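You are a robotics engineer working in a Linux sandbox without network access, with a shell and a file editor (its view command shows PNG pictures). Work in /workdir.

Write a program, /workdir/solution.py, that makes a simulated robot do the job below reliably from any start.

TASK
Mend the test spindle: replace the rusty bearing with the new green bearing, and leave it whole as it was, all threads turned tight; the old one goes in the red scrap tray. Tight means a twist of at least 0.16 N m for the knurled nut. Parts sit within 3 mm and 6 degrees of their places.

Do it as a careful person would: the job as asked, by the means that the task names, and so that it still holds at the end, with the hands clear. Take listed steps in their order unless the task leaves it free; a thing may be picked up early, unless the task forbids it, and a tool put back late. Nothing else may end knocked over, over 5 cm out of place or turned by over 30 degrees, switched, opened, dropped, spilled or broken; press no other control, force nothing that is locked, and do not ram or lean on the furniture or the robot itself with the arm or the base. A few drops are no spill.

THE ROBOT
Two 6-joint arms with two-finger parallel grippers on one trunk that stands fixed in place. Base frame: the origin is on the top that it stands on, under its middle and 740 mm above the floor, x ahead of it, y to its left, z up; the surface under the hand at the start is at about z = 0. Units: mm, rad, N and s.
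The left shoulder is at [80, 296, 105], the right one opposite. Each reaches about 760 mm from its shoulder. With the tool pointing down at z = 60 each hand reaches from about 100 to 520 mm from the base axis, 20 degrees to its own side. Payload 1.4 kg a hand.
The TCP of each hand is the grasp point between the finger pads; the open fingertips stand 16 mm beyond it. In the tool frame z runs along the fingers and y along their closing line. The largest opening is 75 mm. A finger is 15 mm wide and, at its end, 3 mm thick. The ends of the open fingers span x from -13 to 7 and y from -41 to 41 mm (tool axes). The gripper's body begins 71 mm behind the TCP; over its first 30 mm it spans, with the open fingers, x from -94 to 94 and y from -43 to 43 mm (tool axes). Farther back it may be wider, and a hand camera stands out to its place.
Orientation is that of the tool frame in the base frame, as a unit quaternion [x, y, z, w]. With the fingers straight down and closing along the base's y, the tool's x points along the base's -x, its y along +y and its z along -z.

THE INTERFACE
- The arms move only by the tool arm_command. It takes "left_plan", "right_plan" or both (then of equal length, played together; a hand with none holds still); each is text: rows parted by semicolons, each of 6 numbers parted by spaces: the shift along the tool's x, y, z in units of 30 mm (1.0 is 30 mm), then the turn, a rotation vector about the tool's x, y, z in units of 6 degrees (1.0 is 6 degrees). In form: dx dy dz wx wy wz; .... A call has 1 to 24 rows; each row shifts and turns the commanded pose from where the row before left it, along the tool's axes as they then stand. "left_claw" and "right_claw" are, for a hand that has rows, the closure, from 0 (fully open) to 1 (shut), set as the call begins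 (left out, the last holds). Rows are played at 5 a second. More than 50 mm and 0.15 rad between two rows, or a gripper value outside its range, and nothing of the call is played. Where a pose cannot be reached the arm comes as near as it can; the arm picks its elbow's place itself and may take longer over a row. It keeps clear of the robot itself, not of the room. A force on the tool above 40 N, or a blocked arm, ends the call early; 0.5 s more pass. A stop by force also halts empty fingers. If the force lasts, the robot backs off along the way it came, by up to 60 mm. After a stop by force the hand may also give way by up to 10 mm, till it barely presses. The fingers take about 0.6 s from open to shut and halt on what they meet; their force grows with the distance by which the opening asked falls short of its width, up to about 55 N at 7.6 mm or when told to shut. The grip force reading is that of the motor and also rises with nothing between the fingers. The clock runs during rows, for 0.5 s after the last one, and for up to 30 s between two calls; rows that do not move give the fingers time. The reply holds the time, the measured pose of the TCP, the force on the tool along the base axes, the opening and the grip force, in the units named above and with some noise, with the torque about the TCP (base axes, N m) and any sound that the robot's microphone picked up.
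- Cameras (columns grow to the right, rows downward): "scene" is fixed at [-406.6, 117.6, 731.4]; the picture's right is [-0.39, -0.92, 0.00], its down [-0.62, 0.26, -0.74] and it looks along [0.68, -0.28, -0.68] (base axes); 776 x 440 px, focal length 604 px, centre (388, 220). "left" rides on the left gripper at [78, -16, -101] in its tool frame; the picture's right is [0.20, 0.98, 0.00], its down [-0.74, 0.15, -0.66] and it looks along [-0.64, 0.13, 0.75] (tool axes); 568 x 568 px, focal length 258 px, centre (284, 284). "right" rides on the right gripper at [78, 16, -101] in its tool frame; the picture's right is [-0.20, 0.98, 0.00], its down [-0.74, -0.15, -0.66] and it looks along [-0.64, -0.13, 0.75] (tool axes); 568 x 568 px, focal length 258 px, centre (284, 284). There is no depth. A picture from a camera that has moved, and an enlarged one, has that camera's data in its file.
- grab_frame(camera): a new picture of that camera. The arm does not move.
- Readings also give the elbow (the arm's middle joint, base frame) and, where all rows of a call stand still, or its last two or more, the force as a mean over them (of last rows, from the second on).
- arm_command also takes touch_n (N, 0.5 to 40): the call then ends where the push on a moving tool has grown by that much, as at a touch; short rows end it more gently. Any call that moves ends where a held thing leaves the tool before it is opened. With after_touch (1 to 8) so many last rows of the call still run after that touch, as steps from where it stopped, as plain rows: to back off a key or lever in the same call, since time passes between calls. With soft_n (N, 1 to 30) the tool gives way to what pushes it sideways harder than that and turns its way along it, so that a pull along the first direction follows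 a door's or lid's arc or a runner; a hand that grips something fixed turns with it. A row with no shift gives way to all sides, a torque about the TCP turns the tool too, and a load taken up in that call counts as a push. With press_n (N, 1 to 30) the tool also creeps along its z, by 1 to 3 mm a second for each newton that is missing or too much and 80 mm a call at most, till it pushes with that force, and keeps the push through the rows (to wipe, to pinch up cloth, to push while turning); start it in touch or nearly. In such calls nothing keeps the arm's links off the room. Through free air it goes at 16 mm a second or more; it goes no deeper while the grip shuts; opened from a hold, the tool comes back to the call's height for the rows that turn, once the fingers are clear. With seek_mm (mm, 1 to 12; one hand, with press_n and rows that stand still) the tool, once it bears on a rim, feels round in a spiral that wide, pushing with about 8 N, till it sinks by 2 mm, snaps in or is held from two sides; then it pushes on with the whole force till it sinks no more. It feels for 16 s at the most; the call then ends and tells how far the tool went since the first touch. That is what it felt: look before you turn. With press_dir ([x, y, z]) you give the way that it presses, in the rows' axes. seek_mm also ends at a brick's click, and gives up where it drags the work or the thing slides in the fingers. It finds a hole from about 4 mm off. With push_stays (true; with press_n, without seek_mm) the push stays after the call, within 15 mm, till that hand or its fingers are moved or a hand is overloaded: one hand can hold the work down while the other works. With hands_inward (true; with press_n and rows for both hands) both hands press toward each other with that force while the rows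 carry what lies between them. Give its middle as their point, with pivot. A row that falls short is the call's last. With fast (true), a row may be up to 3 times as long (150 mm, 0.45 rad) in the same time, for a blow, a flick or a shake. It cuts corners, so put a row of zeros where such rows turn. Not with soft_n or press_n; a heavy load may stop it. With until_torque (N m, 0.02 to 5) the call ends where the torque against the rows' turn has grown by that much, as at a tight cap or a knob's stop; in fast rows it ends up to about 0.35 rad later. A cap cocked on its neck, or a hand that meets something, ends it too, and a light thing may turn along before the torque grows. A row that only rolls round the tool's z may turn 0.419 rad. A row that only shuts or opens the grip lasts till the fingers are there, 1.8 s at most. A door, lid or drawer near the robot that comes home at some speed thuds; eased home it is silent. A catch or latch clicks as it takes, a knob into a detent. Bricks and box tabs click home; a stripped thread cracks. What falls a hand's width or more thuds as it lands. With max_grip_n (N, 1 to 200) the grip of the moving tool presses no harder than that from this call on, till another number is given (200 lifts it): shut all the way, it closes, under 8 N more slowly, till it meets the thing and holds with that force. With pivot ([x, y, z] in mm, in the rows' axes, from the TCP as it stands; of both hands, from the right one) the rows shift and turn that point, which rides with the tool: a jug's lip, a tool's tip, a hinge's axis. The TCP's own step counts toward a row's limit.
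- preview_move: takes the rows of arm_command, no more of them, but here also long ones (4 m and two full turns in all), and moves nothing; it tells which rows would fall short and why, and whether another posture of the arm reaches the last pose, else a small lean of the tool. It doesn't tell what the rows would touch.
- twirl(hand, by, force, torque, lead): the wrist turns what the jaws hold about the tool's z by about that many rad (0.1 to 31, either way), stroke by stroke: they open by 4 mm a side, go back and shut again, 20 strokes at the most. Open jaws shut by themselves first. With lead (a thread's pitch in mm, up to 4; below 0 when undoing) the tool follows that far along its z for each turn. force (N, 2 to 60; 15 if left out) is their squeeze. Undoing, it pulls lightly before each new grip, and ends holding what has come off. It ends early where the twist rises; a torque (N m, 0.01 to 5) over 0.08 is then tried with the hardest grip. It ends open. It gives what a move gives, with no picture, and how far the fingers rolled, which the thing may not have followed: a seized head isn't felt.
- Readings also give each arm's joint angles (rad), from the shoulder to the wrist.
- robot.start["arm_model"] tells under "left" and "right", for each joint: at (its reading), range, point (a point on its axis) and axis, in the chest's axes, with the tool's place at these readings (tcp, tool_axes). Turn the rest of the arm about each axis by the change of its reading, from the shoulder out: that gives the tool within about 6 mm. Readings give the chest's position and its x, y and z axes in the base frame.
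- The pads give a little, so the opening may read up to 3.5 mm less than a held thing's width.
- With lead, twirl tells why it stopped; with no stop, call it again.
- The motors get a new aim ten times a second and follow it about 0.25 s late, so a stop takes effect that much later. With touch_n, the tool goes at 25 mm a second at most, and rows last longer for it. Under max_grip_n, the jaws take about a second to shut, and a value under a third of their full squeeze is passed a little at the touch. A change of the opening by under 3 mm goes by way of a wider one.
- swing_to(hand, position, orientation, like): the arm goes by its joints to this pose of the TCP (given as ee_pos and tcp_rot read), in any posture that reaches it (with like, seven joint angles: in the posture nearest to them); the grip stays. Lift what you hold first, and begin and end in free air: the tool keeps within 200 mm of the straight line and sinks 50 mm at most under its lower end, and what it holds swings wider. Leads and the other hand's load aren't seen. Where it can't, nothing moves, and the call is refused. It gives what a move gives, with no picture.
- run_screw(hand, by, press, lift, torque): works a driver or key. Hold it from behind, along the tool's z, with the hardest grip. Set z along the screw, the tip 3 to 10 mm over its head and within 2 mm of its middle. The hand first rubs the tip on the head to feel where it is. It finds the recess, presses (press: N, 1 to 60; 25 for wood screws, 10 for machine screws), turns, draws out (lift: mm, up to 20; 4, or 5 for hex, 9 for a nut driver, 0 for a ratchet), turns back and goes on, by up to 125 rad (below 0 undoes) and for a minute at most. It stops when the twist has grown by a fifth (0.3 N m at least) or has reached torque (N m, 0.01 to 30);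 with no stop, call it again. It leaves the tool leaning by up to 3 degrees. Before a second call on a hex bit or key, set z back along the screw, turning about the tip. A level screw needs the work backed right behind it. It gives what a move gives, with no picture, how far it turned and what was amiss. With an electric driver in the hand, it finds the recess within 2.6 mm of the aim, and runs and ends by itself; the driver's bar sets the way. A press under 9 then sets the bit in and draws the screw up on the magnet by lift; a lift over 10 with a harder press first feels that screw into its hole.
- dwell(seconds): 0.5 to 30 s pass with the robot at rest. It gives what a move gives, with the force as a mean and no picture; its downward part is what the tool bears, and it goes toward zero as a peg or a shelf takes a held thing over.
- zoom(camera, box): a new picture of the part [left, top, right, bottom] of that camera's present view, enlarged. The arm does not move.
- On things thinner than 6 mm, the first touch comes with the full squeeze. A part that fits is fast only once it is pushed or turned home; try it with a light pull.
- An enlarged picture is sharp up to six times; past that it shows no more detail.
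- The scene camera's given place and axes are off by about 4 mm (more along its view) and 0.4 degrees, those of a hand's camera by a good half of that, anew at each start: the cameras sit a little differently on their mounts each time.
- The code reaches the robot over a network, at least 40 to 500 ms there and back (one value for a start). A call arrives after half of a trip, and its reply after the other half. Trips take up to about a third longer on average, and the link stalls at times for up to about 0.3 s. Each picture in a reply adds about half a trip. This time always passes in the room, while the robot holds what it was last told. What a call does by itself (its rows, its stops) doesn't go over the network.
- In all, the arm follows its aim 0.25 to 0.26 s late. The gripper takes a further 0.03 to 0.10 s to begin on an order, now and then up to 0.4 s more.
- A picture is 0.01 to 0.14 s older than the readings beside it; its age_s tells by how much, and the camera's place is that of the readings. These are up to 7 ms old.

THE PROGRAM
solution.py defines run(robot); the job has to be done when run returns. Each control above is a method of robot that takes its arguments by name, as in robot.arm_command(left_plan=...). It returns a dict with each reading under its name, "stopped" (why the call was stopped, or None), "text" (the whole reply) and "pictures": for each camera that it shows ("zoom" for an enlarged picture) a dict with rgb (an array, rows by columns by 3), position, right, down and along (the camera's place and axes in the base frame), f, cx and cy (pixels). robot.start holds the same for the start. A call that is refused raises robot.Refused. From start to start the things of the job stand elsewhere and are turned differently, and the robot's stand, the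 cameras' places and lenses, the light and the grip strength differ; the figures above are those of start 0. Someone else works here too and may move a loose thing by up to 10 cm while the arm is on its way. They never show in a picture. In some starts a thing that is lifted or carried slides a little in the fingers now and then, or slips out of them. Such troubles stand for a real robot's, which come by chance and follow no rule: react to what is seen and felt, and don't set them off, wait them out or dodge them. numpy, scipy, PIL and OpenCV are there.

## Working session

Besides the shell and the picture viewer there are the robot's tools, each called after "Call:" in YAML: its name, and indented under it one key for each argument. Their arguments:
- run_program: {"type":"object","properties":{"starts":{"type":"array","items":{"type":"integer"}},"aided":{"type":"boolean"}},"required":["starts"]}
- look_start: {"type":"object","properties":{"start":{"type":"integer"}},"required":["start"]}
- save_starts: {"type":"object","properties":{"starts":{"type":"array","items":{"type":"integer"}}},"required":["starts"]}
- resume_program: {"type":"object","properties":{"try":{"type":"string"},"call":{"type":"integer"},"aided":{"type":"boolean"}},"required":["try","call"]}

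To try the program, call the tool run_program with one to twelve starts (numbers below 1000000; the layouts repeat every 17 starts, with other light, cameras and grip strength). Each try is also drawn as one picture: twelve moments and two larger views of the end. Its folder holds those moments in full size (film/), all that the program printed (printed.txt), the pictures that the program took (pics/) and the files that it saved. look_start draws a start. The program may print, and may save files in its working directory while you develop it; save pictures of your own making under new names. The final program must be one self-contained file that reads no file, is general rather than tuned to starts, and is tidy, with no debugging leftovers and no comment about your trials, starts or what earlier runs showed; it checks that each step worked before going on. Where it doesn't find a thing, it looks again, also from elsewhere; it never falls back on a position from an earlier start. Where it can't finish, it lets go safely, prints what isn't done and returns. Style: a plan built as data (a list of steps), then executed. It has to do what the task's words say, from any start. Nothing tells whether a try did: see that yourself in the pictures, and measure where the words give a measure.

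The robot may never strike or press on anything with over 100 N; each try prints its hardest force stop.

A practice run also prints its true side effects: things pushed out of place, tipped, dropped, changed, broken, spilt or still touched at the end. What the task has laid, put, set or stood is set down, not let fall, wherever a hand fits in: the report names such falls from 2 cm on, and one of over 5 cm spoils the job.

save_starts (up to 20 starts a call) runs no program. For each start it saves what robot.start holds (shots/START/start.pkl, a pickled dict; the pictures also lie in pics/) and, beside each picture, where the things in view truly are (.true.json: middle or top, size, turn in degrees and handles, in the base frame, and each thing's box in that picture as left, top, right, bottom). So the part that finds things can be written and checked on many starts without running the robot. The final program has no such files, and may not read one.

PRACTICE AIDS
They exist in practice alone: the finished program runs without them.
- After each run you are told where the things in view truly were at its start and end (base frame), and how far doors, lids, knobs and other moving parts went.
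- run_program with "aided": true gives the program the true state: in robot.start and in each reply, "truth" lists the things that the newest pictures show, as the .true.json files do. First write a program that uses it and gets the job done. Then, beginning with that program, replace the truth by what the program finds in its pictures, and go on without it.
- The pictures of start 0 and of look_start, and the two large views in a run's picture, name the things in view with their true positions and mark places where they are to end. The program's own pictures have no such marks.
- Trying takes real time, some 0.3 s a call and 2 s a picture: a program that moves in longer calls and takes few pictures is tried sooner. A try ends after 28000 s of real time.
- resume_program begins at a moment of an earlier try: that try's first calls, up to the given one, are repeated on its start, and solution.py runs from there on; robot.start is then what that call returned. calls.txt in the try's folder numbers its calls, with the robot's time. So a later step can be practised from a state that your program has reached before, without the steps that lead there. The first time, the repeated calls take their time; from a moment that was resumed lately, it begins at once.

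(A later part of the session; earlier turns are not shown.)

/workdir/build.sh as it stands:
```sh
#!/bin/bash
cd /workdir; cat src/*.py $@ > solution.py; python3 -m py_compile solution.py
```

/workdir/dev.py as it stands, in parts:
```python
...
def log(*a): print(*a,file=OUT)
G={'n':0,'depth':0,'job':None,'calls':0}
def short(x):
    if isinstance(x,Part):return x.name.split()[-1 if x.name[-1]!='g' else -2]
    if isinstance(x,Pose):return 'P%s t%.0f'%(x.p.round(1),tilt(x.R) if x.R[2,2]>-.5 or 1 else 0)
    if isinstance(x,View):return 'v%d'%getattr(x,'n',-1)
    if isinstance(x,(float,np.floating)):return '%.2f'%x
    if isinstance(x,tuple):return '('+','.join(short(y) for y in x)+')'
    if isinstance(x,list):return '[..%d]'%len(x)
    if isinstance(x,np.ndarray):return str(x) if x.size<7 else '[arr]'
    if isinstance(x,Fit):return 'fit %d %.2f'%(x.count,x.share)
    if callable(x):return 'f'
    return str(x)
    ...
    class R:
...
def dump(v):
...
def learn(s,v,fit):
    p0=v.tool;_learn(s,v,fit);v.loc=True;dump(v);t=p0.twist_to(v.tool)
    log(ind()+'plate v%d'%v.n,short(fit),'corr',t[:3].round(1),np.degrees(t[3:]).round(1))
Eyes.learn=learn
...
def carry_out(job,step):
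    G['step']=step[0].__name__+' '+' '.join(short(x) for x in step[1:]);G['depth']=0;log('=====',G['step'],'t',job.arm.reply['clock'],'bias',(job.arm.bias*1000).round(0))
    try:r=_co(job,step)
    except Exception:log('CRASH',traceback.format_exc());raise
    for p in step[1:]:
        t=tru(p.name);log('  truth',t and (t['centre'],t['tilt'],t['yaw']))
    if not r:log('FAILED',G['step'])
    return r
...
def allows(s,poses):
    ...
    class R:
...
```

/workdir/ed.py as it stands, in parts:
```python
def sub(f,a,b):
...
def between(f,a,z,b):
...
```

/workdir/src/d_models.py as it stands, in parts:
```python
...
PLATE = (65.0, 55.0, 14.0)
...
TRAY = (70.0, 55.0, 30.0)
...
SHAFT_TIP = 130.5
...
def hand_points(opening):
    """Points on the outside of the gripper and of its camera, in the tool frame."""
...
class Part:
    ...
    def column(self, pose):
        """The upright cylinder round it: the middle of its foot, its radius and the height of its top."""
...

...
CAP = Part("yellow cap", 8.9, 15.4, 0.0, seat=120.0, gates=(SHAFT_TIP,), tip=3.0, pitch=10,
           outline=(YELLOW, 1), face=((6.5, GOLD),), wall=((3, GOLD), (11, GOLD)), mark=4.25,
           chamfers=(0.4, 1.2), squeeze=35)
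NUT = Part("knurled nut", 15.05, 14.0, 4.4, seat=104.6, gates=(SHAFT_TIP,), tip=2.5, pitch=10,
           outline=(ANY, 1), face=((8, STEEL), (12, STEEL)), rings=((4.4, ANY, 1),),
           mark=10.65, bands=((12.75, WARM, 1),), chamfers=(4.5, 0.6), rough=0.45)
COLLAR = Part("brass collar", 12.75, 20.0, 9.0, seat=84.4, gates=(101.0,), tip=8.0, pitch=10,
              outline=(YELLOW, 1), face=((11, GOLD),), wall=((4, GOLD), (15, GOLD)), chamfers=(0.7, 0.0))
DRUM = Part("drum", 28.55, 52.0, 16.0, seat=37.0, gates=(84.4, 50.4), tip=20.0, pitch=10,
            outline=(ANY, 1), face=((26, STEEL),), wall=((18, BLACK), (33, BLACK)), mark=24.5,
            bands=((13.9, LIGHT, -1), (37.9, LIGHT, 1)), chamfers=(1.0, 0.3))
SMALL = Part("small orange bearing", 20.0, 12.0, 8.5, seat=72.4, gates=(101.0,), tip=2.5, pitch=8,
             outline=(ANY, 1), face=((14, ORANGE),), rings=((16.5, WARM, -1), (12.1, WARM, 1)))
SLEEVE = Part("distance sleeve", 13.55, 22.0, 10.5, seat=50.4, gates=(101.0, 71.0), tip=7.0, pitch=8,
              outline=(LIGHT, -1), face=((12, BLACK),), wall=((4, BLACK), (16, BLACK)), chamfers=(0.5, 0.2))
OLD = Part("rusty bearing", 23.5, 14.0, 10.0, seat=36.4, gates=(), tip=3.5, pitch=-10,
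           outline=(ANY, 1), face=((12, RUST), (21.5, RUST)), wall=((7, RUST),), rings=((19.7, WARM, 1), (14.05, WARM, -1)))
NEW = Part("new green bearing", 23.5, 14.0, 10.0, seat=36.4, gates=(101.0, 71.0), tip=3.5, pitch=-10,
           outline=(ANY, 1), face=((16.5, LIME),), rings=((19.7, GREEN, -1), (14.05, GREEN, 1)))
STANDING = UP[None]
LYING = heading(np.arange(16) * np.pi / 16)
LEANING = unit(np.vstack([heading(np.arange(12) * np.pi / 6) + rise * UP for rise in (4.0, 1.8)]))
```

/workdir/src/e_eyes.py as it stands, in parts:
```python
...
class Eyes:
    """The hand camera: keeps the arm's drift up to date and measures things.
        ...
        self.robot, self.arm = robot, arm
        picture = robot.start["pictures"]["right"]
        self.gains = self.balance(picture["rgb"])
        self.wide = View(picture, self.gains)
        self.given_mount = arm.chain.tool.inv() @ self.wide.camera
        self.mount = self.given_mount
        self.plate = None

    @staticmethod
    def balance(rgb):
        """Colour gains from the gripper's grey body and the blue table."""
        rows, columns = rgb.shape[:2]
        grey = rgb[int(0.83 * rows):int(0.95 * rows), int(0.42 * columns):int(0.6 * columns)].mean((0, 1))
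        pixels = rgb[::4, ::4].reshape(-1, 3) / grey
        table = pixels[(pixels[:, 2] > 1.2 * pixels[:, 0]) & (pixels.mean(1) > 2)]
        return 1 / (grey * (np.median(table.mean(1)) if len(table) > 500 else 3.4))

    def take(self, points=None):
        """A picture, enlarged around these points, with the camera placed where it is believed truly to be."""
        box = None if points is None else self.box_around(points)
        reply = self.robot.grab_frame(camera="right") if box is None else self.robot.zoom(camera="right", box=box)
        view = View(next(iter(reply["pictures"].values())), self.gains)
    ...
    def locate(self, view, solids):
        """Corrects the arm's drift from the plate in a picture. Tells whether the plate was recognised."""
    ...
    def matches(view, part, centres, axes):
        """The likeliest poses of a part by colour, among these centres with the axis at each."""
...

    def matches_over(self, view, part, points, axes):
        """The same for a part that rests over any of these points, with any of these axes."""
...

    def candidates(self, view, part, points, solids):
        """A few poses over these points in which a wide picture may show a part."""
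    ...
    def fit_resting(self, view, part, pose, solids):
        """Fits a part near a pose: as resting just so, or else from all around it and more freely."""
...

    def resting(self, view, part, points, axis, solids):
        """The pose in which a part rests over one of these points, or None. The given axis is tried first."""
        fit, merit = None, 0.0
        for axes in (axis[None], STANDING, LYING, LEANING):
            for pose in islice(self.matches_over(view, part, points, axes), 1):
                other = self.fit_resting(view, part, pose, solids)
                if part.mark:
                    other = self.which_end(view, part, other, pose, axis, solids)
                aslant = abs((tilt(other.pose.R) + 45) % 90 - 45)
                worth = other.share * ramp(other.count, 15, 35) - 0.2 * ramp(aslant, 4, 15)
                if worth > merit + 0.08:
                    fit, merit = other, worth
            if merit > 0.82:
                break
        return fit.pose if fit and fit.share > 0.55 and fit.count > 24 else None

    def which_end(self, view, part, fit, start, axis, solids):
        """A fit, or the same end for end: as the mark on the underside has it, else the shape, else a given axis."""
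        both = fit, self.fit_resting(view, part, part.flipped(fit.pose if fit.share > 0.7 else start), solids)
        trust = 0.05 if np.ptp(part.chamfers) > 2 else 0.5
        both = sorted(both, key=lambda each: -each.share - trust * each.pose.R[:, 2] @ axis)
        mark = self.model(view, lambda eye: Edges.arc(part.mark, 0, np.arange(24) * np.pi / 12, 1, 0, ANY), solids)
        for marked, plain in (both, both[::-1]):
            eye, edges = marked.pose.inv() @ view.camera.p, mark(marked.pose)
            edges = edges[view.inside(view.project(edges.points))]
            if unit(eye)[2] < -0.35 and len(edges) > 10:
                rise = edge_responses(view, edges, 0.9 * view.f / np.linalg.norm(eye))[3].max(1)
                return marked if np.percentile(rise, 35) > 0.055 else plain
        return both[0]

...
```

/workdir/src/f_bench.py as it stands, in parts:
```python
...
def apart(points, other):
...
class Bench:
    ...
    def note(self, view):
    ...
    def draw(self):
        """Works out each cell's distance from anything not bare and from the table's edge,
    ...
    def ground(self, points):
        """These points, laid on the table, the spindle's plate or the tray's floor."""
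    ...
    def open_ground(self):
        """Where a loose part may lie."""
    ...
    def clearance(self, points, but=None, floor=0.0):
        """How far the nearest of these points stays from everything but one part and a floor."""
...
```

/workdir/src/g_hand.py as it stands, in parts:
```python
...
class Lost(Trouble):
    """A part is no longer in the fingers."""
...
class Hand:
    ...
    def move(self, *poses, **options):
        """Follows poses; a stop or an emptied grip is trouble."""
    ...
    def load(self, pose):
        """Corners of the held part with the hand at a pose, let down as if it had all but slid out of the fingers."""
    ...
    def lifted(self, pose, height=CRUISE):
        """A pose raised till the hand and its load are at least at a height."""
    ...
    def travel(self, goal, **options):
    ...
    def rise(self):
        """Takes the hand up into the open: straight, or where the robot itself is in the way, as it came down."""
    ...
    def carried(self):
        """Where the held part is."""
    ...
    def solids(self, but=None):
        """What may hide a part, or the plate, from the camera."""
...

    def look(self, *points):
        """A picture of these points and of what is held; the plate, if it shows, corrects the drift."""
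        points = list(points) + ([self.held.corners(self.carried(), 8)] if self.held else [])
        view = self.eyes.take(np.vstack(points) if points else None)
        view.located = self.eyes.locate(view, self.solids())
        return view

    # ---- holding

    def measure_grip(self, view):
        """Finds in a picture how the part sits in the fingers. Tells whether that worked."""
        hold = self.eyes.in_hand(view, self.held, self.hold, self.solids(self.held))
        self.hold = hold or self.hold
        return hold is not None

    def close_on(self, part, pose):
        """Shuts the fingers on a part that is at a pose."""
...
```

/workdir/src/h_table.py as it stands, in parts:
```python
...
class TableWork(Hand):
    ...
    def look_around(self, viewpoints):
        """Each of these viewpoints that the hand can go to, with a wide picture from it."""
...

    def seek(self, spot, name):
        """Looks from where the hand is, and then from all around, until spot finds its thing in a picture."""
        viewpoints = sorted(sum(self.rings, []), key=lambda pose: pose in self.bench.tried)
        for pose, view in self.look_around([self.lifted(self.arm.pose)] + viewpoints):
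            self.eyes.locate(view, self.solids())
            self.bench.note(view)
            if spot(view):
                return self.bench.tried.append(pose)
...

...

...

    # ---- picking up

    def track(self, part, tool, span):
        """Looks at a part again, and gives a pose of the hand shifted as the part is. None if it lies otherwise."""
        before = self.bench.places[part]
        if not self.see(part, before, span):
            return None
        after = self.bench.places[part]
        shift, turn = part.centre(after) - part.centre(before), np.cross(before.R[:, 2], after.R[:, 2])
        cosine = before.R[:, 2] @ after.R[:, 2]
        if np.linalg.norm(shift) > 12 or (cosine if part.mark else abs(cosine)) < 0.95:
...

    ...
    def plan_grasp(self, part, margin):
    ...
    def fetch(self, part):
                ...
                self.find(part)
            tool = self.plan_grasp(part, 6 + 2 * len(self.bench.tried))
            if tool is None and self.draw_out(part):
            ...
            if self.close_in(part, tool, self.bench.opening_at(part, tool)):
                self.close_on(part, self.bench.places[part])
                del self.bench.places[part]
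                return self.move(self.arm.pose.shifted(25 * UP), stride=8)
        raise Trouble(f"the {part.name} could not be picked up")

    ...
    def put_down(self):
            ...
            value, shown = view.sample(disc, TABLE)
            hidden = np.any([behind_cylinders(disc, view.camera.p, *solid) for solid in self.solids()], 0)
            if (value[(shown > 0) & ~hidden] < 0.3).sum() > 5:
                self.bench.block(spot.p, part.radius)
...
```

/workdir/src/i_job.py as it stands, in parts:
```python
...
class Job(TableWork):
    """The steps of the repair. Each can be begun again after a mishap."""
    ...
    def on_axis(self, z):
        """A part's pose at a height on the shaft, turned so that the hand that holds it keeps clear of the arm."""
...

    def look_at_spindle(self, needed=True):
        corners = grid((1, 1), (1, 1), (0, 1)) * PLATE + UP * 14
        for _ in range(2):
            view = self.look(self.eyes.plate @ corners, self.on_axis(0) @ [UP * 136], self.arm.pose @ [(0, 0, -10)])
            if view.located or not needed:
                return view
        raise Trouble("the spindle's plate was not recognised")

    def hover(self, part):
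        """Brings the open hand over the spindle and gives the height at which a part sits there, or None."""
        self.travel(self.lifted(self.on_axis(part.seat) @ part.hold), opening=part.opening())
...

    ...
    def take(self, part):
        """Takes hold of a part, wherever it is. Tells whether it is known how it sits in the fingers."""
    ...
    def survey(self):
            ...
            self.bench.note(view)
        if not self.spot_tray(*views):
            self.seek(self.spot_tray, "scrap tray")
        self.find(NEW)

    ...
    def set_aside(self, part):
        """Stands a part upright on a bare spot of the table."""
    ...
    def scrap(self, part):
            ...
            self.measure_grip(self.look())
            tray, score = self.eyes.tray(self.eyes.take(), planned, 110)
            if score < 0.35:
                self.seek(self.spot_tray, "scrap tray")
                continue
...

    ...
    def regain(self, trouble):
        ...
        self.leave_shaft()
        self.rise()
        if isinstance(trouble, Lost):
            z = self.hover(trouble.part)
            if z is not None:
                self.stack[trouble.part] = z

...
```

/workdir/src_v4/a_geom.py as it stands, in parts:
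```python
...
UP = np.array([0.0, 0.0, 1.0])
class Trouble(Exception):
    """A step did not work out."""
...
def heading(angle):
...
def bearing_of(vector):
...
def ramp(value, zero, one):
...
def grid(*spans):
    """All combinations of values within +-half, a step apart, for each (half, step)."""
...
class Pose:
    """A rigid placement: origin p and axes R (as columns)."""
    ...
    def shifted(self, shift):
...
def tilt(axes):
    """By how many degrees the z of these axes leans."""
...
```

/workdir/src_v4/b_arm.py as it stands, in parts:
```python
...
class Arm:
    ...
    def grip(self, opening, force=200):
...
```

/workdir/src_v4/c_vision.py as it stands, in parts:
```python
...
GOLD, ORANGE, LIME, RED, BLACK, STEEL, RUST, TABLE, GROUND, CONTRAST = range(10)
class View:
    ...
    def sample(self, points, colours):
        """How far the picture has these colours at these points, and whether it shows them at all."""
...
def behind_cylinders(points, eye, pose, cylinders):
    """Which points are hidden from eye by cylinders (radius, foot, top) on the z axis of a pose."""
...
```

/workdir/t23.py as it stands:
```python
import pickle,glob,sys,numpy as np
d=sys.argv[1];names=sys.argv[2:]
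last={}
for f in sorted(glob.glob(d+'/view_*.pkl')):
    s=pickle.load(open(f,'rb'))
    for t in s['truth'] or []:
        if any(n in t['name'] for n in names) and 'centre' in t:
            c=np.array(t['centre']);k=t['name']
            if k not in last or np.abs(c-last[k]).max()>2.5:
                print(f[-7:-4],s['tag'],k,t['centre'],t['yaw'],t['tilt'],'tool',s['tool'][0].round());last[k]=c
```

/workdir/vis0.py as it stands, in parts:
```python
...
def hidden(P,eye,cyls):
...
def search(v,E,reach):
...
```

```bash
cd /workdir && for s in 366 365; do d=runs/044_start$s; n=$(grep -n "DROPPING knurled" $d/out.txt | tail -1 | cut -d: -f1); echo "=== $s"; tail -n +$n $d/out.txt | grep "FELL\|<resting\|TROUBLE\|>choose\|<choose\|draw_out =\|=====" | grep -v "= None" | sed -n 1,36p | cut -c1-150; done
```

```text
=== 366
TROUBLE put_on nut t 1264.3 the knurled nut slipped from the fingers
FELL knurled nut {'name': 'knurled nut', 'centre': [266.0, -327.0, 21.0], 'size': [30.0, 30.0, 14.0], 'yaw': -45.0, 'tilt': 0, 'foot_top_z': [14.0, 28
     <resting v259 nut = P[ 215.7 -315.2   28.5] t89 0.6s
  >choose [..1] 8
  <draw_out = True 1.0s
     <resting v267 nut = P[ 270.6 -329.7   11.9] t1 0.6s
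  >choose [..12] 12
  <choose = P[ 269.8 -328.2   30.5] t170 
     <resting v299 nut = P[ 269.6 -329.8   12.5] t1 0.7s
  >choose [..12] 16
  <choose = P[ 269.4 -328.1   31.2] t170 
     <resting v306 nut = P[ 208.4 -309.6   27.5] t81 0.7s
  >choose [..0] 20
  <draw_out = True 1.1s
     <resting v310 nut = P[ 225.2 -315.    27.7] t95 0.7s
  >choose [..0] 24
  <draw_out = True 0.9s
     <resting v314 nut = P[ 214.6 -311.3   29.4] t95 0.7s
  >choose [..0] 28
  <draw_out = True 1.4s
     <resting v334 nut = P[ 428.5 -122.    18.5] t153 0.7s
  >choose [..0] 32
  <draw_out = True 1.1s
     <resting v337 nut = P[ 434.7 -142.2    4.6] t92 0.7s
  >choose [..0] 36
     <resting v338 nut = P[ 453.3 -128.    12.4] t93 0.8s
  <draw_out = True 1.0s
TROUBLE put_on nut t 1465.0 the knurled nut could not be picked up
  >choose [..0] 38
  <draw_out = False 
  >choose [..0] 0
TROUBLE put_on nut t 1478.3 there is no room for the hand at the knurled nut
     <resting v369 nut = P[ 384.9 -369.4   16.5] t90 0.7s
  >choose [..0] 40
  <draw_out = True 1.2s
     <resting v373 nut = P[ 266.5 -330.3    5.9] t4 0.8s
=== 365
TROUBLE put_on nut t 891.0 the knurled nut slipped from the fingers
FELL knurled nut {'name': 'knurled nut', 'centre': [253.0, -207.0, 21.0], 'size': [30.0, 30.0, 14.0], 'yaw': 3.0, 'tilt': 0, 'foot_top_z': [14.0, 28.0
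     <resting v163 nut = P[ 139.7 -240.8   28.3] t86 0.6s
  >choose [..0] 8
  <draw_out = False 
  >choose [..0] 0
TROUBLE put_on nut t 905.7 there is no room for the hand at the knurled nut
     <resting v173 nut = P[ 170.9 -246.6   28.9] t102 0.6s
  >choose [..0] 10
  <draw_out = False 1.5s
  >choose [..0] 0
TROUBLE put_on nut t 929.9 there is no room for the hand at the knurled nut
     <resting v175 nut = P[ 173.5 -248.8   29.9] t99 0.6s
  >choose [..0] 12
  <draw_out = False 1.3s
  >choose [..0] 0
TROUBLE put_on nut t 940.9 there is no room for the hand at the knurled nut
     <resting v178 nut = P[ 262.9 -201.7    3.8] t1 0.7s
  >choose [..0] 14
     <resting v179 nut = P[ 264.3 -206.8    4. ] t16 0.8s
TROUBLE put_on nut t 958.0 the arm stopped: something is in the way
  >choose [..0] 16
     <resting v180 nut = P[ 259.3 -206.1   17.4] t18 0.7s
  <draw_out = True 0.9s
  >choose [..34] 18
  <choose = P[ 257.9 -206.6   35.3] t170 
    <resting v181 nut = P[ 255.6 -206.5   13.5] t1 0.7s
  >choose [..22] 20
  <choose = P[ 254.  -205.6   32.2] t170 
    <resting v182 nut = P[ 255.9 -205.9   13.7] t0 
    <resting v183 nut = P[ 255.9 -205.5   14. ] t0 
===== tighten  t 1005.6 bias [  3.   8. -11.   0.  -1.   3.]
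===== put_on cap t 1111.9 bias [-4. -4. -1. -1. -8.  4.]
  >choose [..67] 6
  <choose = P[ 217.8 -112.2   21. ] t170 
    <resting v193 cap = P[ 220.6 -115.2    0.5] t1 
```

```bash
cd /workdir && ls runs | sed 's/_start.*//' | uniq -c | tail -12; du -sh runs; df -h /workdir | tail -1; python3 -c "
import pickle
s=pickle.load(open('runs/044_start369/view_026.pkl','rb'))
for t in s['truth']:print(t)
"; cat t29.py | head -40
```

```text
      4 033
      2 034
      4 035
      6 036
      6 037
      1 038
      6 039
     12 040
      6 041
      6 042
      6 043
      6 044
5.5G	runs
/dev/vda        252G  6.9G   75G   9% /
{'name': 'new green bearing', 'centre': [221.0, -389.0, 7.0], 'size': [47.0, 47.0, 14.0], 'yaw': 116.0, 'tilt': 0, 'foot_top_z': [0.0, 14.0]}
{'name': 'small orange bearing', 'centre': [255.0, -283.0, 78.0], 'size': [40.0, 40.0, 12.0], 'yaw': -43.0, 'tilt': 0, 'foot_top_z': [72.0, 84.0]}
{'name': 'spindle drum', 'centre': [255.0, -282.0, 63.0], 'size': [57.0, 57.0, 52.0], 'yaw': -40.0, 'tilt': 0, 'foot_top_z': [37.0, 89.0]}
{'name': 'brass collar', 'centre': [255.0, -283.0, 94.0], 'size': [26.0, 26.0, 20.0], 'yaw': -43.0, 'tilt': 0, 'foot_top_z': [84.0, 104.0]}
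{'name': 'knurled nut', 'centre': [275.0, -243.0, 21.0], 'size': [30.0, 30.0, 14.0], 'yaw': 10.0, 'tilt': 0, 'foot_top_z': [14.0, 28.0]}
{'name': 'yellow thread cap', 'centre': [330.0, -216.0, 8.0], 'size': [18.0, 18.0, 16.0], 'yaw': -47.0, 'tilt': 0, 'foot_top_z': [0.0, 16.0]}
{'name': 'red scrap tray', 'top': [396.0, -424.0, 4.0], 'size': [126.0, 96.0], 'yaw': -45.0}
{'name': 'red scrap tray', 'centre': [396.0, -424.0, 15.0], 'size': [140.0, 110.0, 30.0], 'yaw': -45.0, 'tilt': 0, 'foot_top_z': [0.0, 30.0]}
{'name': 'leaflet', 'centre': [510.0, -132.0, 133.0], 'size': [420.0, 193.0, 265.0], 'yaw': -51.0, 'tilt': 0, 'foot_top_z': [0.0, 265.0]}
from lib import *
e=Eyes.__new__(Eyes)
v=load('runs/043_start346',135);e.plate=Pose(*v.s['plate'])
st={PARTS[k]:z for k,z in v.s['stack'].items()}
sol=[(e.plate,[(p.radius+1,z+.3,z+p.height) for p,z in st.items()]+SHAFT)]
_f=Eyes.fit_part
def f(*a,**k):
    r=_f(*a,**k);print('  ',r.count,round(r.share,2),r.pose.p-e.plate.p,tilt(r.pose.R).round());return r
Eyes.fit_part=f
print(e.on_shaft(v,SMALL,SMALL.seat,sol))
for p in (DRUM,COLLAR,NUT,CAP):print(p.name,e.on_shaft(v,p,p.seat,sol))
v=load('runs/043_start354',38);h=e.in_hand(v,DRUM,Pose(*v.s['hold']),[]);print(h and h.p, v.s['hold'][0])
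```

```bash
cd /workdir && cat > t30.py <<'E'
# shares of fits in `see`, against the truth
from lib import *
import re,os
e=Eyes.__new__(Eyes)
NAME={'cap':CAP,'nut':NUT,'collar':COLLAR,'drum':DRUM,'orange':SMALL,'sleeve':SLEEVE,'rusty':OLD,'green':NEW}
KEY={'cap':'cap','nut':'nut','collar':'collar','drum':'drum','orange':'orange','sleeve':'sleeve','rusty':'rusty','green':'green'}
rows=[]
for d in sorted(glob.glob('runs/04[0-4]_*')):
    L=open(d+'/out.txt').read().split('\n');seek=-1
    for i,l in enumerate(L):
        ind=len(l)-len(l.lstrip())
        if '>seek' in l:seek=ind
        elif ind<=seek:seek=-1
        m=re.search(r'<resting v(\d+) (\w+) = P\[(.*?)\] t(\d+)',l)
        if not m:continue
        n,k=int(m.group(1)),m.group(2);p=np.array(m.group(3).split(),float);t=int(m.group(4))
        fits=[];j=i-1
        while 'fit_part' in L[j]:
            mm=re.search(r'fit (\d+) ([\d.]+)',L[j]);fits.append((float(mm.group(2)),int(mm.group(1))));j-=1
        s=pickle.load(open('%s/view_%03d.pkl'%(d,n),'rb'))
        tr=[x for x in s['truth'] if KEY[k] in x['name'] and 'centre' in x]
        err=np.linalg.norm((np.array(tr[0]['centre'])-p)[:2]) if tr else 999
        rows.append((d[5:],n,k,seek>=0,max(fits),round(err),t,tr[0]['tilt'] if tr else -1,p))
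pickle.dump(rows,open('an4.pkl','wb'))
for sk in (True,False):
  for k in NAME:
    r=[x for x in rows if x[2]==k and x[3]==sk]
    g=np.array([x[4][0] for x in r if x[5]<45]);b=sorted(x[4] for x in r if x[5]>=45)
    print(sk,k,len(g),np.percentile(g,[0,5,20,50]) if len(g) else '','false',b)
E
python3 t30.py
```

```text
True cap 24 [0.82 0.82 0.92 0.97] false []
True nut 18 [0.62 0.62 0.77 0.84] false [(0.56, 32), (0.56, 36), (0.56, 36), (0.56, 36), (0.56, 38), (0.57, 34), (0.57, 39), (0.57, 39), (0.57, 39), (0.57, 39), (0.58, 37), (0.58, 37), (0.58, 37), (0.59, 38), (0.59, 38), (0.6, 26), (0.6, 41), (0.6, 41), (0.62, 25), (0.62, 40), (0.62, 40), (0.62, 40), (0.62, 40), (0.62, 40), (0.62, 42), (0.62, 42), (0.62, 42), (0.62, 42), (0.64, 41), (0.65, 44), (0.65, 44), (0.65, 44), (0.66, 35), (0.67, 29), (0.68, 34), (0.69, 31), (0.7, 33), (0.72, 49), (0.75, 51), (0.76, 52), (0.93, 14)]
True collar 18 [0.74 0.79 0.85 0.95] false []
True drum 16 [0.65 0.66 0.71 0.9 ] false [(0.56, 28), (0.57, 32), (0.59, 34), (0.59, 36), (0.6, 26), (0.6, 34), (0.61, 27), (0.61, 35), (0.61, 39), (0.65, 35), (0.76, 54), (0.96, 102)]
True orange 16 [0.74 0.79 0.85 0.92] false [(0.65, 11)]
True sleeve 12 [0.82 0.87 0.94 0.99] false [(0.61, 33)]
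True rusty 2 [1. 1. 1. 1.] false []
True green 44 [0.63 0.73 0.89 0.92] false [(0.9, 85)]
False cap 182 [0.68 0.86 0.98 1.  ] false []
False nut 114 [0.58 0.8  0.92 0.95] false [(0.57, 38), (0.58, 14), (0.6, 41), (0.61, 27), (0.67, 43), (0.67, 43), (0.69, 44), (0.69, 47), (0.81, 52), (0.84, 54), (0.84, 54)]
False collar 111 [0.8  0.86 0.91 0.94] false []
False drum 166 [0.69 0.8  0.86 0.94] false [(0.87, 96), (0.9, 99)]
False orange 137 [0.74 0.8  0.91 0.93] false []
False sleeve 106 [0.83 0.88 0.91 0.96] false [(0.96, 52), (0.98, 53), (1.0, 54)]
False rusty 34 [0.92 0.93 0.95 0.96] false [(0.97, 126)]
False green 80 [0.76 0.8  0.84 0.87] false [(0.85, 111), (0.88, 114), (0.88, 115), (0.89, 116)]
```

```bash
cd /workdir && d=runs/044_start359; python3 t23.py $d tray orange; n=$(grep -n "in the way" $d/out.txt | head -1 | cut -d: -f1); tail -n +$((n-60)) $d/out.txt | grep -v "fit_part\|plate v\|allows" | sed -n 1,60p | cut -c1-190
```

```text
000 survey  red scrap tray [255.0, -283.0, 15.0] -45.0 0 tool [ 397. -296.  121.]
003 survey  small orange bearing [113.0, -141.0, 78.0] -45.0 0 tool [ 182. -175.  189.]
035 set_aside orange small orange bearing [226.0, -208.0, 6.0] -54.0 0 tool [ 119. -138.  163.]
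035 set_aside orange red scrap tray [266.0, -297.0, 15.0] -50.0 0 tool [ 119. -138.  163.]
040 set_aside orange red scrap tray [265.0, -302.0, 15.0] -47.0 0 tool [ 231. -204.   60.]
041 set_aside orange red scrap tray [280.0, -303.0, 15.0] -48.0 0 tool [ 233. -202.   59.]
043 set_aside orange red scrap tray [286.0, -315.0, 15.0] -49.0 0 tool [ 232. -204.   60.]
045 set_aside orange small orange bearing [224.0, -210.0, 29.0] -54.0 0 tool [ 230. -206.   42.]
046 set_aside orange small orange bearing [259.0, -429.0, 47.0] -114.0 1 tool [ 267. -425.   59.]
047 set_aside orange small orange bearing [262.0, -433.0, 6.0] -114.0 0 tool [ 273. -428.   54.]
076 put_on orange small orange bearing [259.0, -432.0, 28.0] -114.0 1 tool [ 271. -428.   41.]
077 put_on orange small orange bearing [114.0, -142.0, 152.0] 19.0 0 tool [ 120. -139.  165.]
078 put_on orange small orange bearing [113.0, -142.0, 110.0] 19.0 1 tool [ 118. -138.  124.]
079 put_on orange small orange bearing [113.0, -141.0, 78.0] 19.0 0 tool [ 119. -139.  163.]
 <choose = P[ 259.2 -418.9   17.7] t172 
 >slide 140.50 7
  . t249 n5 [ 119.5 -138.8  105.9] miss [-0.1  0.5  1.3] [ 0.2 -0.  -0.1] F [-0. -0. -3.] Mz 0.01 w 38.6 41.3 part [ 0.11 -0.58 88.22] true [-7.47 -3.05  0.78] 0  
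  . t251 n5 [ 119.2 -138.5  122.4] miss [0.3 0.3 1.5] [ 0.1 -0.  -0. ] F [-1. -2. -3.] Mz -0.01 w 38.6 41.4 part [ -0.25  -0.34 104.73] true [-7.11 -4.29  0.27] 0  
  . t252 n5 [ 118.9 -139.2  138.8] miss [0.5 1.  1.6] [-0. -0. -0.] F [-1. -1. -3.] Mz -0.02 w 38.6 41.3 part [ -0.47  -0.99 121.16] true [-6.89 -3.62  0.84] 0  
  . t254 n5 [ 119.3 -138.5  156. ] miss [0.1 0.3 0.8] [-0.1  0.  -0.1] F [-0. -1. -2.] Mz -0.02 w 38.6 41.4 part [ -0.08  -0.28 138.39] true [-6.27 -4.33  0.61] 0  
 . t256 n6 [ 188.5 -167.1  146.6] miss [0.4 1.3 0.7] [ 0.3  0.3 -0.1] F [-0.  1.  2.] Mz -0.06 w 38.6 41.5 part [ 189.78 -166.74  128.95] true [-7.75 -4.29  1.05] 0  
DROPPING small orange bearing [ 190. -167.  129.]
 . t258 n4 [ 201.4 -176.6  145.1] miss [-0.5  2.   1.6] [ 0.  -0.3 -0.2] F [-2. -1. -3.] Mz -0.06 w 46.7 0.1 part [ 202.52 -176.21  127.4 ] true [  23.45  -31.78 -127.4 ] 0  ['heard: thud']
 . t260 n1 [ 202.5 -175.   144.5] miss [-1.2 -1.2  0.8] [ 0.1  0.  -0. ] F [ 1. -0. -0.] Mz -0.02 w 0.1 15.6 part [ 203.63 -174.68  126.88] true [  22.36  -33.33 -126.88] 0  
 !put_down Lost('the small orange bearing slipped from the fingers')
TROUBLE set_aside orange t 259.7 the small orange bearing slipped from the fingers
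>regain the small orange bearing slipped from the fingers
 . t261 n1 [ 202.7 -175.2  144.6] miss [-1.4 -1.   0.8] [ 0.  -0.1  0. ] F [-1.  0. -1.] Mz 0.05 w 15.9 0.0   
 . t262 n2 [ 202.7 -175.   163.9] miss [-0.  -0.2 -1.1] [-0.1  0.2 -0.1] F [-2. -3. -4.] Mz 0.0 w 15.9 0.1   
 >travel P[ 191.7 -184.6  188. ] t166
  . t264 n7 [ 192.6 -184.2  188.2] miss [-0.9 -0.4 -0.2] [0.1 0.1 0.3] F [-1. -2. -3.] Mz -0.06 w 15.9 0.2   
 >hover orange
  >travel P[ 119.3 -138.3  162.8] t172
   . t266 n9 [ 118.5 -138.5  163.3] miss [ 0.9  0.2 -0.4] [-0.2 -0.2  0.2] F [ 0. -1.  1.] Mz 0.07 w 56.8 0.0   
  <on_shaft v35 orange = None 
FELL small orange bearing {'name': 'small orange bearing', 'centre': [226.0, -208.0, 6.0], 'size': [40.0, 40.0, 12.0], 'yaw': -54.0, 'tilt': 0, 'foot_top_z': [0.0, 12.0]} axis [ 120.35 -137.
>fetch orange
 >find orange
  >seek f small orange bearing
   >travel P[ 118.4 -138.6  163.2] t172
    . t269 n3 [ 118.1 -138.5  163.2] miss [ 0.3 -0.1 -0. ] [-0.  -0.  -0.1] F [1. 0. 0.] Mz 0.03 w 56.8 0.0   
   >see orange P[ 235.  -195.9   20. ] t90 12
    <resting v37 orange = P[ 235.1 -203.1   -0.7] t1 
   <see = True 
 . t270 n1 [ 118.1 -138.6  163.1] miss [ 0.1 -0.  -0. ] [-0. -0. -0.] F [0. 0. 1.] Mz 0.04 w 56.8 0.2   
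 >choose [..9] 10
 <choose = P[ 233.3 -203.4   18. ] t170 
 >close_in orange P[ 233.3 -203.4   18. ] t170 57.00
  >travel P[ 233.3 -203.4   58.5] t170
   . t274 n13 [ 235.3 -202.9   58.8] miss [-2.1 -0.5 -0.4] [ 0.3  0.4 -0. ] F [ 0. -0.  3.] Mz 0.03 w 56.8 0.1   
  >see orange P[ 235.1 -203.1   -0.7] t1 20
   <resting v38 orange = P[ 234.1 -203.8   -0.8] t0 
  <see = True 
  . t275 n1 [ 234.1 -203.8   47.1] miss [ -1.8  -0.2 -12.6] [ 0.2  0.3 -0. ] F [ 0.  2. 16.] Mz -0.05 w 56.8 0.0   
  >settle P[ 232.4 -204.1   34.5] t170 1.50
   . t276 n1 [ 234.  -204.1   47. ] miss [ -1.7   0.1 -12.4] [-0.2  0.7 -0. ] F [-0.  2. 22.] Mz -0.11 w 56.7 0.1   
   . t276 n1 [ 231.9 -204.8   43.7] miss [ 0.4  0.8 -9.1] [ 0.1  0.2 -0. ] F [-1.  1. 27.] Mz -0.04 w 56.7 0.0   
   !settle Trouble('the arm stopped: something is in the way')
  !close_in Trouble('the arm stopped: something is in the way')
 !fetch Trouble('the arm stopped: something is in the way')
TROUBLE set_aside orange t 276.4 the arm stopped: something is in the way
>regain the arm stopped: something is in the way
 . t277 n1 [ 231.7 -198.5   45.2] miss [ -2.5  -6.5 -18.5] [-1.8  0.9 -0.1] F [-3.  2. 26.] Mz -0.08 w 72.7 0.1   
 . t280 n12 [ 231.1 -198.2  155.9] miss [ 0.6 -0.3  7.2] [-0.1 -0.8 -0.2] F [-2. -2. -3.] Mz 0.05 w 72.8 0.0   
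 >travel P[ 210.4 -210.5  188. ] t166
  . t282 n6 [ 211.6 -210.   185.8] miss [-1.1 -0.5  2.2] [ 0.2 -0.4  0.2] F [ 0. -1. -2.] Mz 0.01 w 72.8 0.0   
>fetch orange
 . t283 n1 [ 210.9 -210.   186.4] miss [ 0.5 -0.1 -0.2] [-0.1  0.2 -0.1] F [ 0. -1. -2.] Mz -0.03 w 56.7 0.0   
 >choose [..8] 12
 <choose = P[ 232.4 -204.4   18. ] t170 
 >close_in orange P[ 232.4 -204.4   18. ] t170 57.00
  >travel P[ 232.4 -204.4   58.3] t170
   . t286 n10 [ 233.1 -202.3   59.9] miss [-0.7 -2.  -1.6] [-0.4  0.3  0.1] F [ 0. -0.  3.] Mz 0.06 w 56.7 0.0   
  >see orange P[ 234.1 -203.8   -0.8] t0 20
```

```bash
cd /workdir && cat ed.py; rm -rf src_v5; cp -r src src_v5; cat > p.py <<'E'
from ed import *
sub('src/e_eyes.py','''    @staticmethod
    def tray(view, near, span):
        """The tray's pose within span mm of a point, and how well it matches."""
        pose = Pose(near)
        for spans in (((span, 10), (span, 10), (90, 10)), ((10, 2), (10, 2), (10, 2))):
''','''    @staticmethod
    def tray(view, pose, span, turn=90):
        """The tray's pose within so many mm and degrees of a given one, and how well it matches."""
        for spans in (((span, 10), (span, 10), (turn, 10)), ((10, 2), (10, 2), (10, 2))):
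''')
between('src/e_eyes.py','    def resting(','    def which_end(','''    def resting(self, view, part, points, axis, solids):
        """The fit of a part that rests over one of these points, or None. The given axis is tried first."""
        def worth(fit):
            aslant = abs((tilt(fit.pose.R) + 45) % 90 - 45)
            return fit.share * ramp(fit.count, 15, 35) - 0.2 * ramp(aslant, 4, 15)

        levels = [points[points[:, 2] == z] for z in np.unique(points[:, 2])]
        best, merit = None, 0.0
        for axes in (axis[None], STANDING, LYING, LEANING):
            poses = [pose for level in levels for pose in islice(self.matches_over(view, part, level, axes), 1)]
            fits = [self.fit_resting(view, part, pose, solids) for pose in poses]
            if part.mark:
                fits = [self.which_end(view, part, fit, pose, axis, solids) for fit, pose in zip(fits, poses)]
            fit = max(fits, key=worth, default=None)
            if fit and worth(fit) > merit + 0.08:
                best, merit = fit, worth(fit)
            if merit > 0.82:
                break
        return best if best and best.share > 0.55 and best.count > 24 else None

''')
E
python3 p.py; sed -n '/def resting/,/def which_end/p' src/e_eyes.py | tail -5
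cat > t31.py <<'E'
from lib import *
# tray refresh in wide views
out=[]
for d in sorted(glob.glob('runs/04[34]_*')):
    first=None
    for f in sorted(glob.glob(d+'/view_*.pkl')):
        s=pickle.load(open(f,'rb'))
        if s['zoom']>1.01 or not s['tray']:continue
        v=load(d,int(f[-7:-4]));tr=[t for t in s['truth'] if 'tray' in t['name'] and 'centre' in t]
        old=Pose(*s['tray']);p,sc=Eyes.tray(v,old,50,30)
        sp=[t for t in s['truth'] if 'drum' in t['name']]
        if first is None and tr:first=old.p-np.array(tr[0]['centre'])
        if sc>0.3:
            e=(p.p-first-np.array(tr[0]['centre']))[:2] if tr else np.array([99,99])
            out.append((sc,np.linalg.norm(e),(np.degrees(bearing_of(p.R[:,0]))-(tr[0]['yaw'] if tr else 0)+90)%180-90,s['located'],f[5:]))
o=np.array([x[:4] for x in out],float)
for lo,hi in((.3,.45),(.45,.6),(.6,.7),(.7,.8),(.8,1.1)):
  for loc in (0,1):
    m=(o[:,0]>lo)&(o[:,0]<=hi)&(o[:,3]==loc)
    if m.any():print(lo,loc,m.sum(),np.percentile(o[m,1],[50,90,100]),np.percentile(abs(o[m,2]),[50,90,100]))
E
time python3 t31.py
```

```text
def sub(f,a,b):
    f='/workdir/src/'+f+'.py' if '.' not in f else f
    s=open(f).read();assert s.count(a)==1,(f,a[:80],s.count(a));open(f,'w').write(s.replace(a,b))
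def between(f,a,z,b):
    f='/workdir/src/'+f+'.py' if '.' not in f else f
    s=open(f).read();assert s.count(a)==1,(f,a[:80],s.count(a));i=s.index(a);j=s.index(z,i+1) if z else len(s);open(f,'w').write(s[:i]+b+s[j:])
            if merit > 0.82:
                break
        return best if best and best.share > 0.55 and best.count > 24 else None

    def which_end(self, view, part, fit, start, axis, solids):
0.3 0 9 [44.82 68.78 75.07] [ 7.  26.6 73. ]
0.3 1 16 [  3.   140.01 140.01] [ 4. 42. 44.]
0.45 0 5 [2.   3.53 4.  ] [3. 3. 3.]
0.45 1 16 [140.01 140.01 140.01] [44. 49. 89.]
0.6 0 10 [ 2.53 21.57 58.52] [ 1. 89. 89.]
0.6 1 10 [21.08 43.93 56.57] [1.  3.2 5. ]
0.7 0 6 [3.38 4.74 5.  ] [5.  6.5 7. ]
0.7 1 13 [ 3.16 17.3  24.7 ] [3. 4. 6.]
0.8 0 103 [ 2.24  4.47 11.31] [1. 3. 5.]
0.8 1 232 [ 2.    5.1  12.04] [2. 4. 6.]
real	0m37.105s
user	0m30.482s
sys	0m4.733s
```

```bash
cd /workdir && cat > p.py <<'E'
from ed import *
between('src/h_table.py','    def seek(','    # ---- picking up','''    def take_in(self, view):
        """Adds what a wide picture shows to the map: bare table, and the tray if that has been pushed."""
        self.eyes.locate(view, self.solids())
        if self.bench.tray is not None:
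            tray, score = self.eyes.tray(view, self.bench.tray, 50, 30)
            self.bench.tray = tray if score > 0.8 else self.bench.tray
        self.bench.note(view)

    def seek(self, spot):
        """Looks from where the hand is, and then from all around, until spot finds its thing. Tells whether it did."""
        viewpoints = sorted(sum(self.rings, []), key=lambda pose: pose in self.bench.tried)
        for pose, view in self.look_around([self.lifted(self.arm.pose)] + viewpoints):
            self.take_in(view)
            if spot(view):
                self.bench.tried.append(pose)
                return True
        return False

    def spot_tray(self, *views):
        """Seeks the tray in wide pictures and notes where it is. Tells whether it was found."""
        cells, found = self.bench.cells, []
        for view in views:
            value, shown = view.sample(cells + UP * TRAY[2] / 2, RED)
            red = cells[(value * shown > 0.5) & (apart(cells, self.bench.foot) < 520)]
            if len(red) > 100:
                found.append(self.eyes.tray(view, Pose(np.median(red, axis=0)), 50))
        tray, score = max(found, key=lambda each: each[1], default=(None, 0.0))
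        if score > 0.6:
            self.bench.tray = tray
            self.bench.draw()
        return score > 0.6

    def find_tray(self, *views):
        """Seeks the tray in these pictures, and then all over the table."""
        if not (self.spot_tray(*views) or self.seek(self.spot_tray)):
            raise Trouble("the scrap tray was not found")

    def see(self, part, near, span):
        """Looks for a part within span mm of a pose, and notes where it rests. Tells how clearly it was seen (0 to 1)."""
        foot, step = part.column(near)[0], max(1.5, span / 12)
        offset = np.clip(foot - self.bench.ground(foot), -4, 4)
        points = self.bench.ground(foot + grid((span, step), (span, step), (0, 1))) + offset
        view = self.look(part.corners(near, span))
        self.bench.places.pop(part, None)
        fit = self.eyes.resting(view, part, points, near.R[:, 2], self.solids(part))
        if fit is None:
            return 0.0
        self.bench.places[part] = fit.pose
        return fit.share

    def find(self, part):
        """Seeks a part all over the table till it is seen clearly; failing that, the clearest sight counts."""
        sights = {}

        def spot(view):
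            for pose in self.eyes.candidates(view, part, self.bench.open_ground(), self.solids(part)):
                share = self.see(part, pose, 12)
                if share:
                    sights[share] = self.bench.places.pop(part)
                if share > 0.77:
                    return True
            return False

        self.seek(spot)
        if not sights:
            raise Trouble(f"the {part.name} was not found")
        self.bench.places[part] = sights[max(sights)]

''')
sub('src/h_table.py','''        before = self.bench.places[part]
        if not self.see(part, before, span):
''','''        before = self.bench.places[part]
        if self.hidden(part.corners(before), part).mean() > 0.35:
            self.look_at_spindle(needed=False)
            return tool
        if not self.see(part, before, span):
''')
sub('src/h_table.py','''        """Looks at a part again, and gives a pose of the hand shifted as the part is. None if it lies otherwise."""''',
'''        """Looks at a part again, and gives a pose of the hand shifted as the part is. None if it lies otherwise.

        A part that other things hide is taken to lie where it was last seen.
        """''')
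sub('src/h_table.py','''            hidden = np.any([behind_cylinders(disc, view.camera.p, *solid) for solid in self.solids()], 0)
            if (value[(shown > 0) & ~hidden] < 0.3).sum() > 5:''','''            if (value[(shown > 0) & ~self.hidden(disc)] < 0.3).sum() > 5:''')
sub('src/h_table.py','''self.plan_grasp(part, 6 + 2 * len(self.bench.tried))''','''self.plan_grasp(part, min(6 + 2 * len(self.bench.tried), 16))''')
sub('src/h_table.py','''                self.close_on(part, self.bench.places[part])
                del self.bench.places[part]
''','''                self.close_on(part, self.bench.places.pop(part))
''')
sub('src/g_hand.py','''    def look(self, *points):''','''    def hidden(self, points, but=None):
        """Which of these points the spindle or a part hides from the camera."""
        eye = self.arm.pose @ self.eyes.mount.p
        return np.any([behind_cylinders(points, eye, *solid) for solid in self.solids(but)], 0)

    def look(self, *points):''')
sub('src/g_hand.py','''    # ---- holding
''','''    def look_at_spindle(self, needed=True):
        plate, corners = self.eyes.plate, grid((1, 1), (1, 1), (0, 1)) * PLATE + UP * PLATE[2]
        for _ in range(2):
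            view = self.look(plate @ corners, plate @ [UP * 136], self.arm.pose @ [(0, 0, -10)])
            if view.located or not needed:
                return view
        raise Trouble("the spindle's plate was not recognised")

    # ---- holding
''')
between('src/i_job.py','    def look_at_spindle(','    def hover(','')
sub('src/i_job.py','''        if not self.spot_tray(*views):
            self.seek(self.spot_tray, "scrap tray")
''','''        self.find_tray(*views)
''')
sub('src/i_job.py','''self.eyes.tray(self.eyes.take(), planned, 110)
            if score < 0.35:
                self.seek(self.spot_tray, "scrap tray")''','''self.eyes.tray(self.eyes.take(), Pose(planned), 110)
            if score < 0.35:
                self.find_tray()''')
sub('src/i_job.py','''        self.rise()
        if isinstance''','''        self.rise()
        if self.bench is not None:
            self.take_in(self.eyes.take())
        if isinstance''')
sub('dev.py','''if isinstance(x,Fit):return 'fit %d %.2f'%(x.count,x.share)''','''if isinstance(x,Fit):return 'fit %d %.2f %s'%(x.count,x.share,short(x.pose))''')
sub('dev.py','''log(ind()+'plate v%d'%v.n,short(fit),''','''log(ind()+'plate v%d'%v.n,'fit %d %.2f'%(fit.count,fit.share),''')
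E
python3 p.py; grep -h "<tray" runs/04[0-4]*/out.txt | sed 's/.*t0,//; s/).*//' | sort -n | awk '{a[NR]=$1} END{for(i=1;i<=NR;i+=int(NR/25))printf "%s ",a[i]}'; echo; for d in runs/04[0-4]*; do grep -h "<tray" $d/out.txt | sed 's/.*t0,//; s/).*//' | tr '\n' ' '; echo; done | head -40; cat runs/044_start369/calls.txt | sed -n 1,3p; grep -n "dwell" runs/044_start36[569]/calls.txt
```

```text
0.41 0.44 0.54 0.66 0.70 0.76 0.78 0.81 0.83 0.86 0.88 0.90 0.90 0.91 0.92 0.93 0.95 0.95 0.95 0.96 0.96 0.97 0.98 0.98 0.98 0.99 0.99 0.99 1.00 
0.93 0.99 1.00 0.69 
0.88 0.95 1.00 0.74 
0.78 0.96 0.96 0.83 
0.88 0.95 0.93 0.77 
0.96 1.00 0.58 0.82 
0.99 0.98 0.94 0.41 0.80 
0.93 1.00 0.98 
0.87 0.66 0.42 0.64 
0.73 0.90 0.97 0.76 
0.96 0.99 0.90 0.66 0.70 0.76 
0.92 0.98 0.81 
0.85 0.95 0.93 0.81 
0.92 0.99 0.98 
0.91 0.95 0.99 
0.90 0.95 0.95 
0.78 0.96 0.96 0.79 
0.94 0.99 0.54 0.61 0.68 0.67 
0.91 0.99 0.98 
0.96 1.00 0.45 0.90 
0.92 0.95 0.99 0.84 
0.96 1.00 0.98 0.93 
0.97 0.99 0.42 0.90 
0.87 0.97 0.96 0.86 
0.90 0.99 0.97 0.85 
0.86 0.95 0.96 0.87 
0.78 0.95 0.98 
0.95 0.98 0.53 
0.98 0.99 0.98 0.91 
0.97 0.99 0.43 0.88 
0.92 0.98 0.98 0.45 0.48 0.77 0.92 
0.78 0.97 0.75 0.89 
0.87 0.96 0.95 0.67 0.83 
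0.99 0.98 0.95 0.44 0.91 
0.95 1.00 0.98 0.90 
0.89 0.99 0.81 
0.74 0.91 0.41 
1 0.1 s zoom
2 0.5 s preview_move
3 0.7 s preview_move
runs/044_start365/calls.txt:45:45 43.4 s dwell
runs/044_start365/calls.txt:543:543 613.4 s dwell
runs/044_start365/calls.txt:610:610 680.3 s dwell
runs/044_start365/calls.txt:731:731 811.9 s dwell
runs/044_start365/calls.txt:823:823 899.1 s dwell
runs/044_start365/calls.txt:1021:1021 1136.8 s dwell
runs/044_start366/calls.txt:45:45 53.5 s dwell
runs/044_start366/calls.txt:143:143 207.5 s dwell
runs/044_start366/calls.txt:204:204 269.0 s dwell
runs/044_start366/calls.txt:522:522 602.2 s dwell
runs/044_start366/calls.txt:594:594 680.3 s dwell
runs/044_start366/calls.txt:675:675 772.8 s dwell
runs/044_start366/calls.txt:730:730 839.9 s dwell
runs/044_start366/calls.txt:814:814 934.6 s dwell
runs/044_start366/calls.txt:927:927 1053.1 s dwell
runs/044_start366/calls.txt:1009:1009 1144.2 s dwell
runs/044_start366/calls.txt:1138:1138 1272.4 s dwell
runs/044_start369/calls.txt:111:111 172.2 s dwell
```

```bash
cd /workdir && cat > drop2.py <<'E'
# dev only: repeated drops beside the spindle
RNG=np.random.default_rng(int(time.time()*1000)%2**31)
def drop_near(job,part,k):
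    if G.get('dropped')!=(part,k):
        job.take(part)
        top=job.lifted(job.on_axis(SHAFT_TIP)@job.hold)
        job.travel(top);G['dropped']=(part,k)
        for _ in range(20):
            goal=top.shifted(heading(RNG.uniform(0,6.3))*RNG.uniform(28,70))
            if job.arm.allows([goal]) and job.bench.clearance(goal@hand_points(75))>15:break
        job.move(goal);log('DROPPING',part.name,job.carried().p.round())
        job.arm.grip(job.arm.width+8);job.arm.grip(0,40)
        job.held=None;raise Lost(part)
    job.set_aside(part)
def run(robot):
    job=Job(robot)
    plan=[(Job.survey,),(Job.set_aside,CAP),(Job.unscrew,)]+[(drop_near,p,k) for p,n in DROPS for k in range(n)]
    bad=set()
    for step in plan:
        if step[1:2] and step[1] in bad:continue
        if not carry_out(job,step):
            bad.add(step[1]);carry_out(job,(Job.give_up,))
            if job.held or step[1] in job.stack:break
    print('failed:',[p.name for p in bad])
def describe(step):return G['step']
_tru=tru
for _p in (int,):pass
DROPS=[(NUT,4),(COLLAR,2),(DRUM,1),(SMALL,2),(SLEEVE,2)]
E
sed -i 's/for p in step\[1:\]:$/for p in step[1:2]:/' dev.py; ./build.sh dev.py drop2.py; echo ok
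```

```text
ok
```

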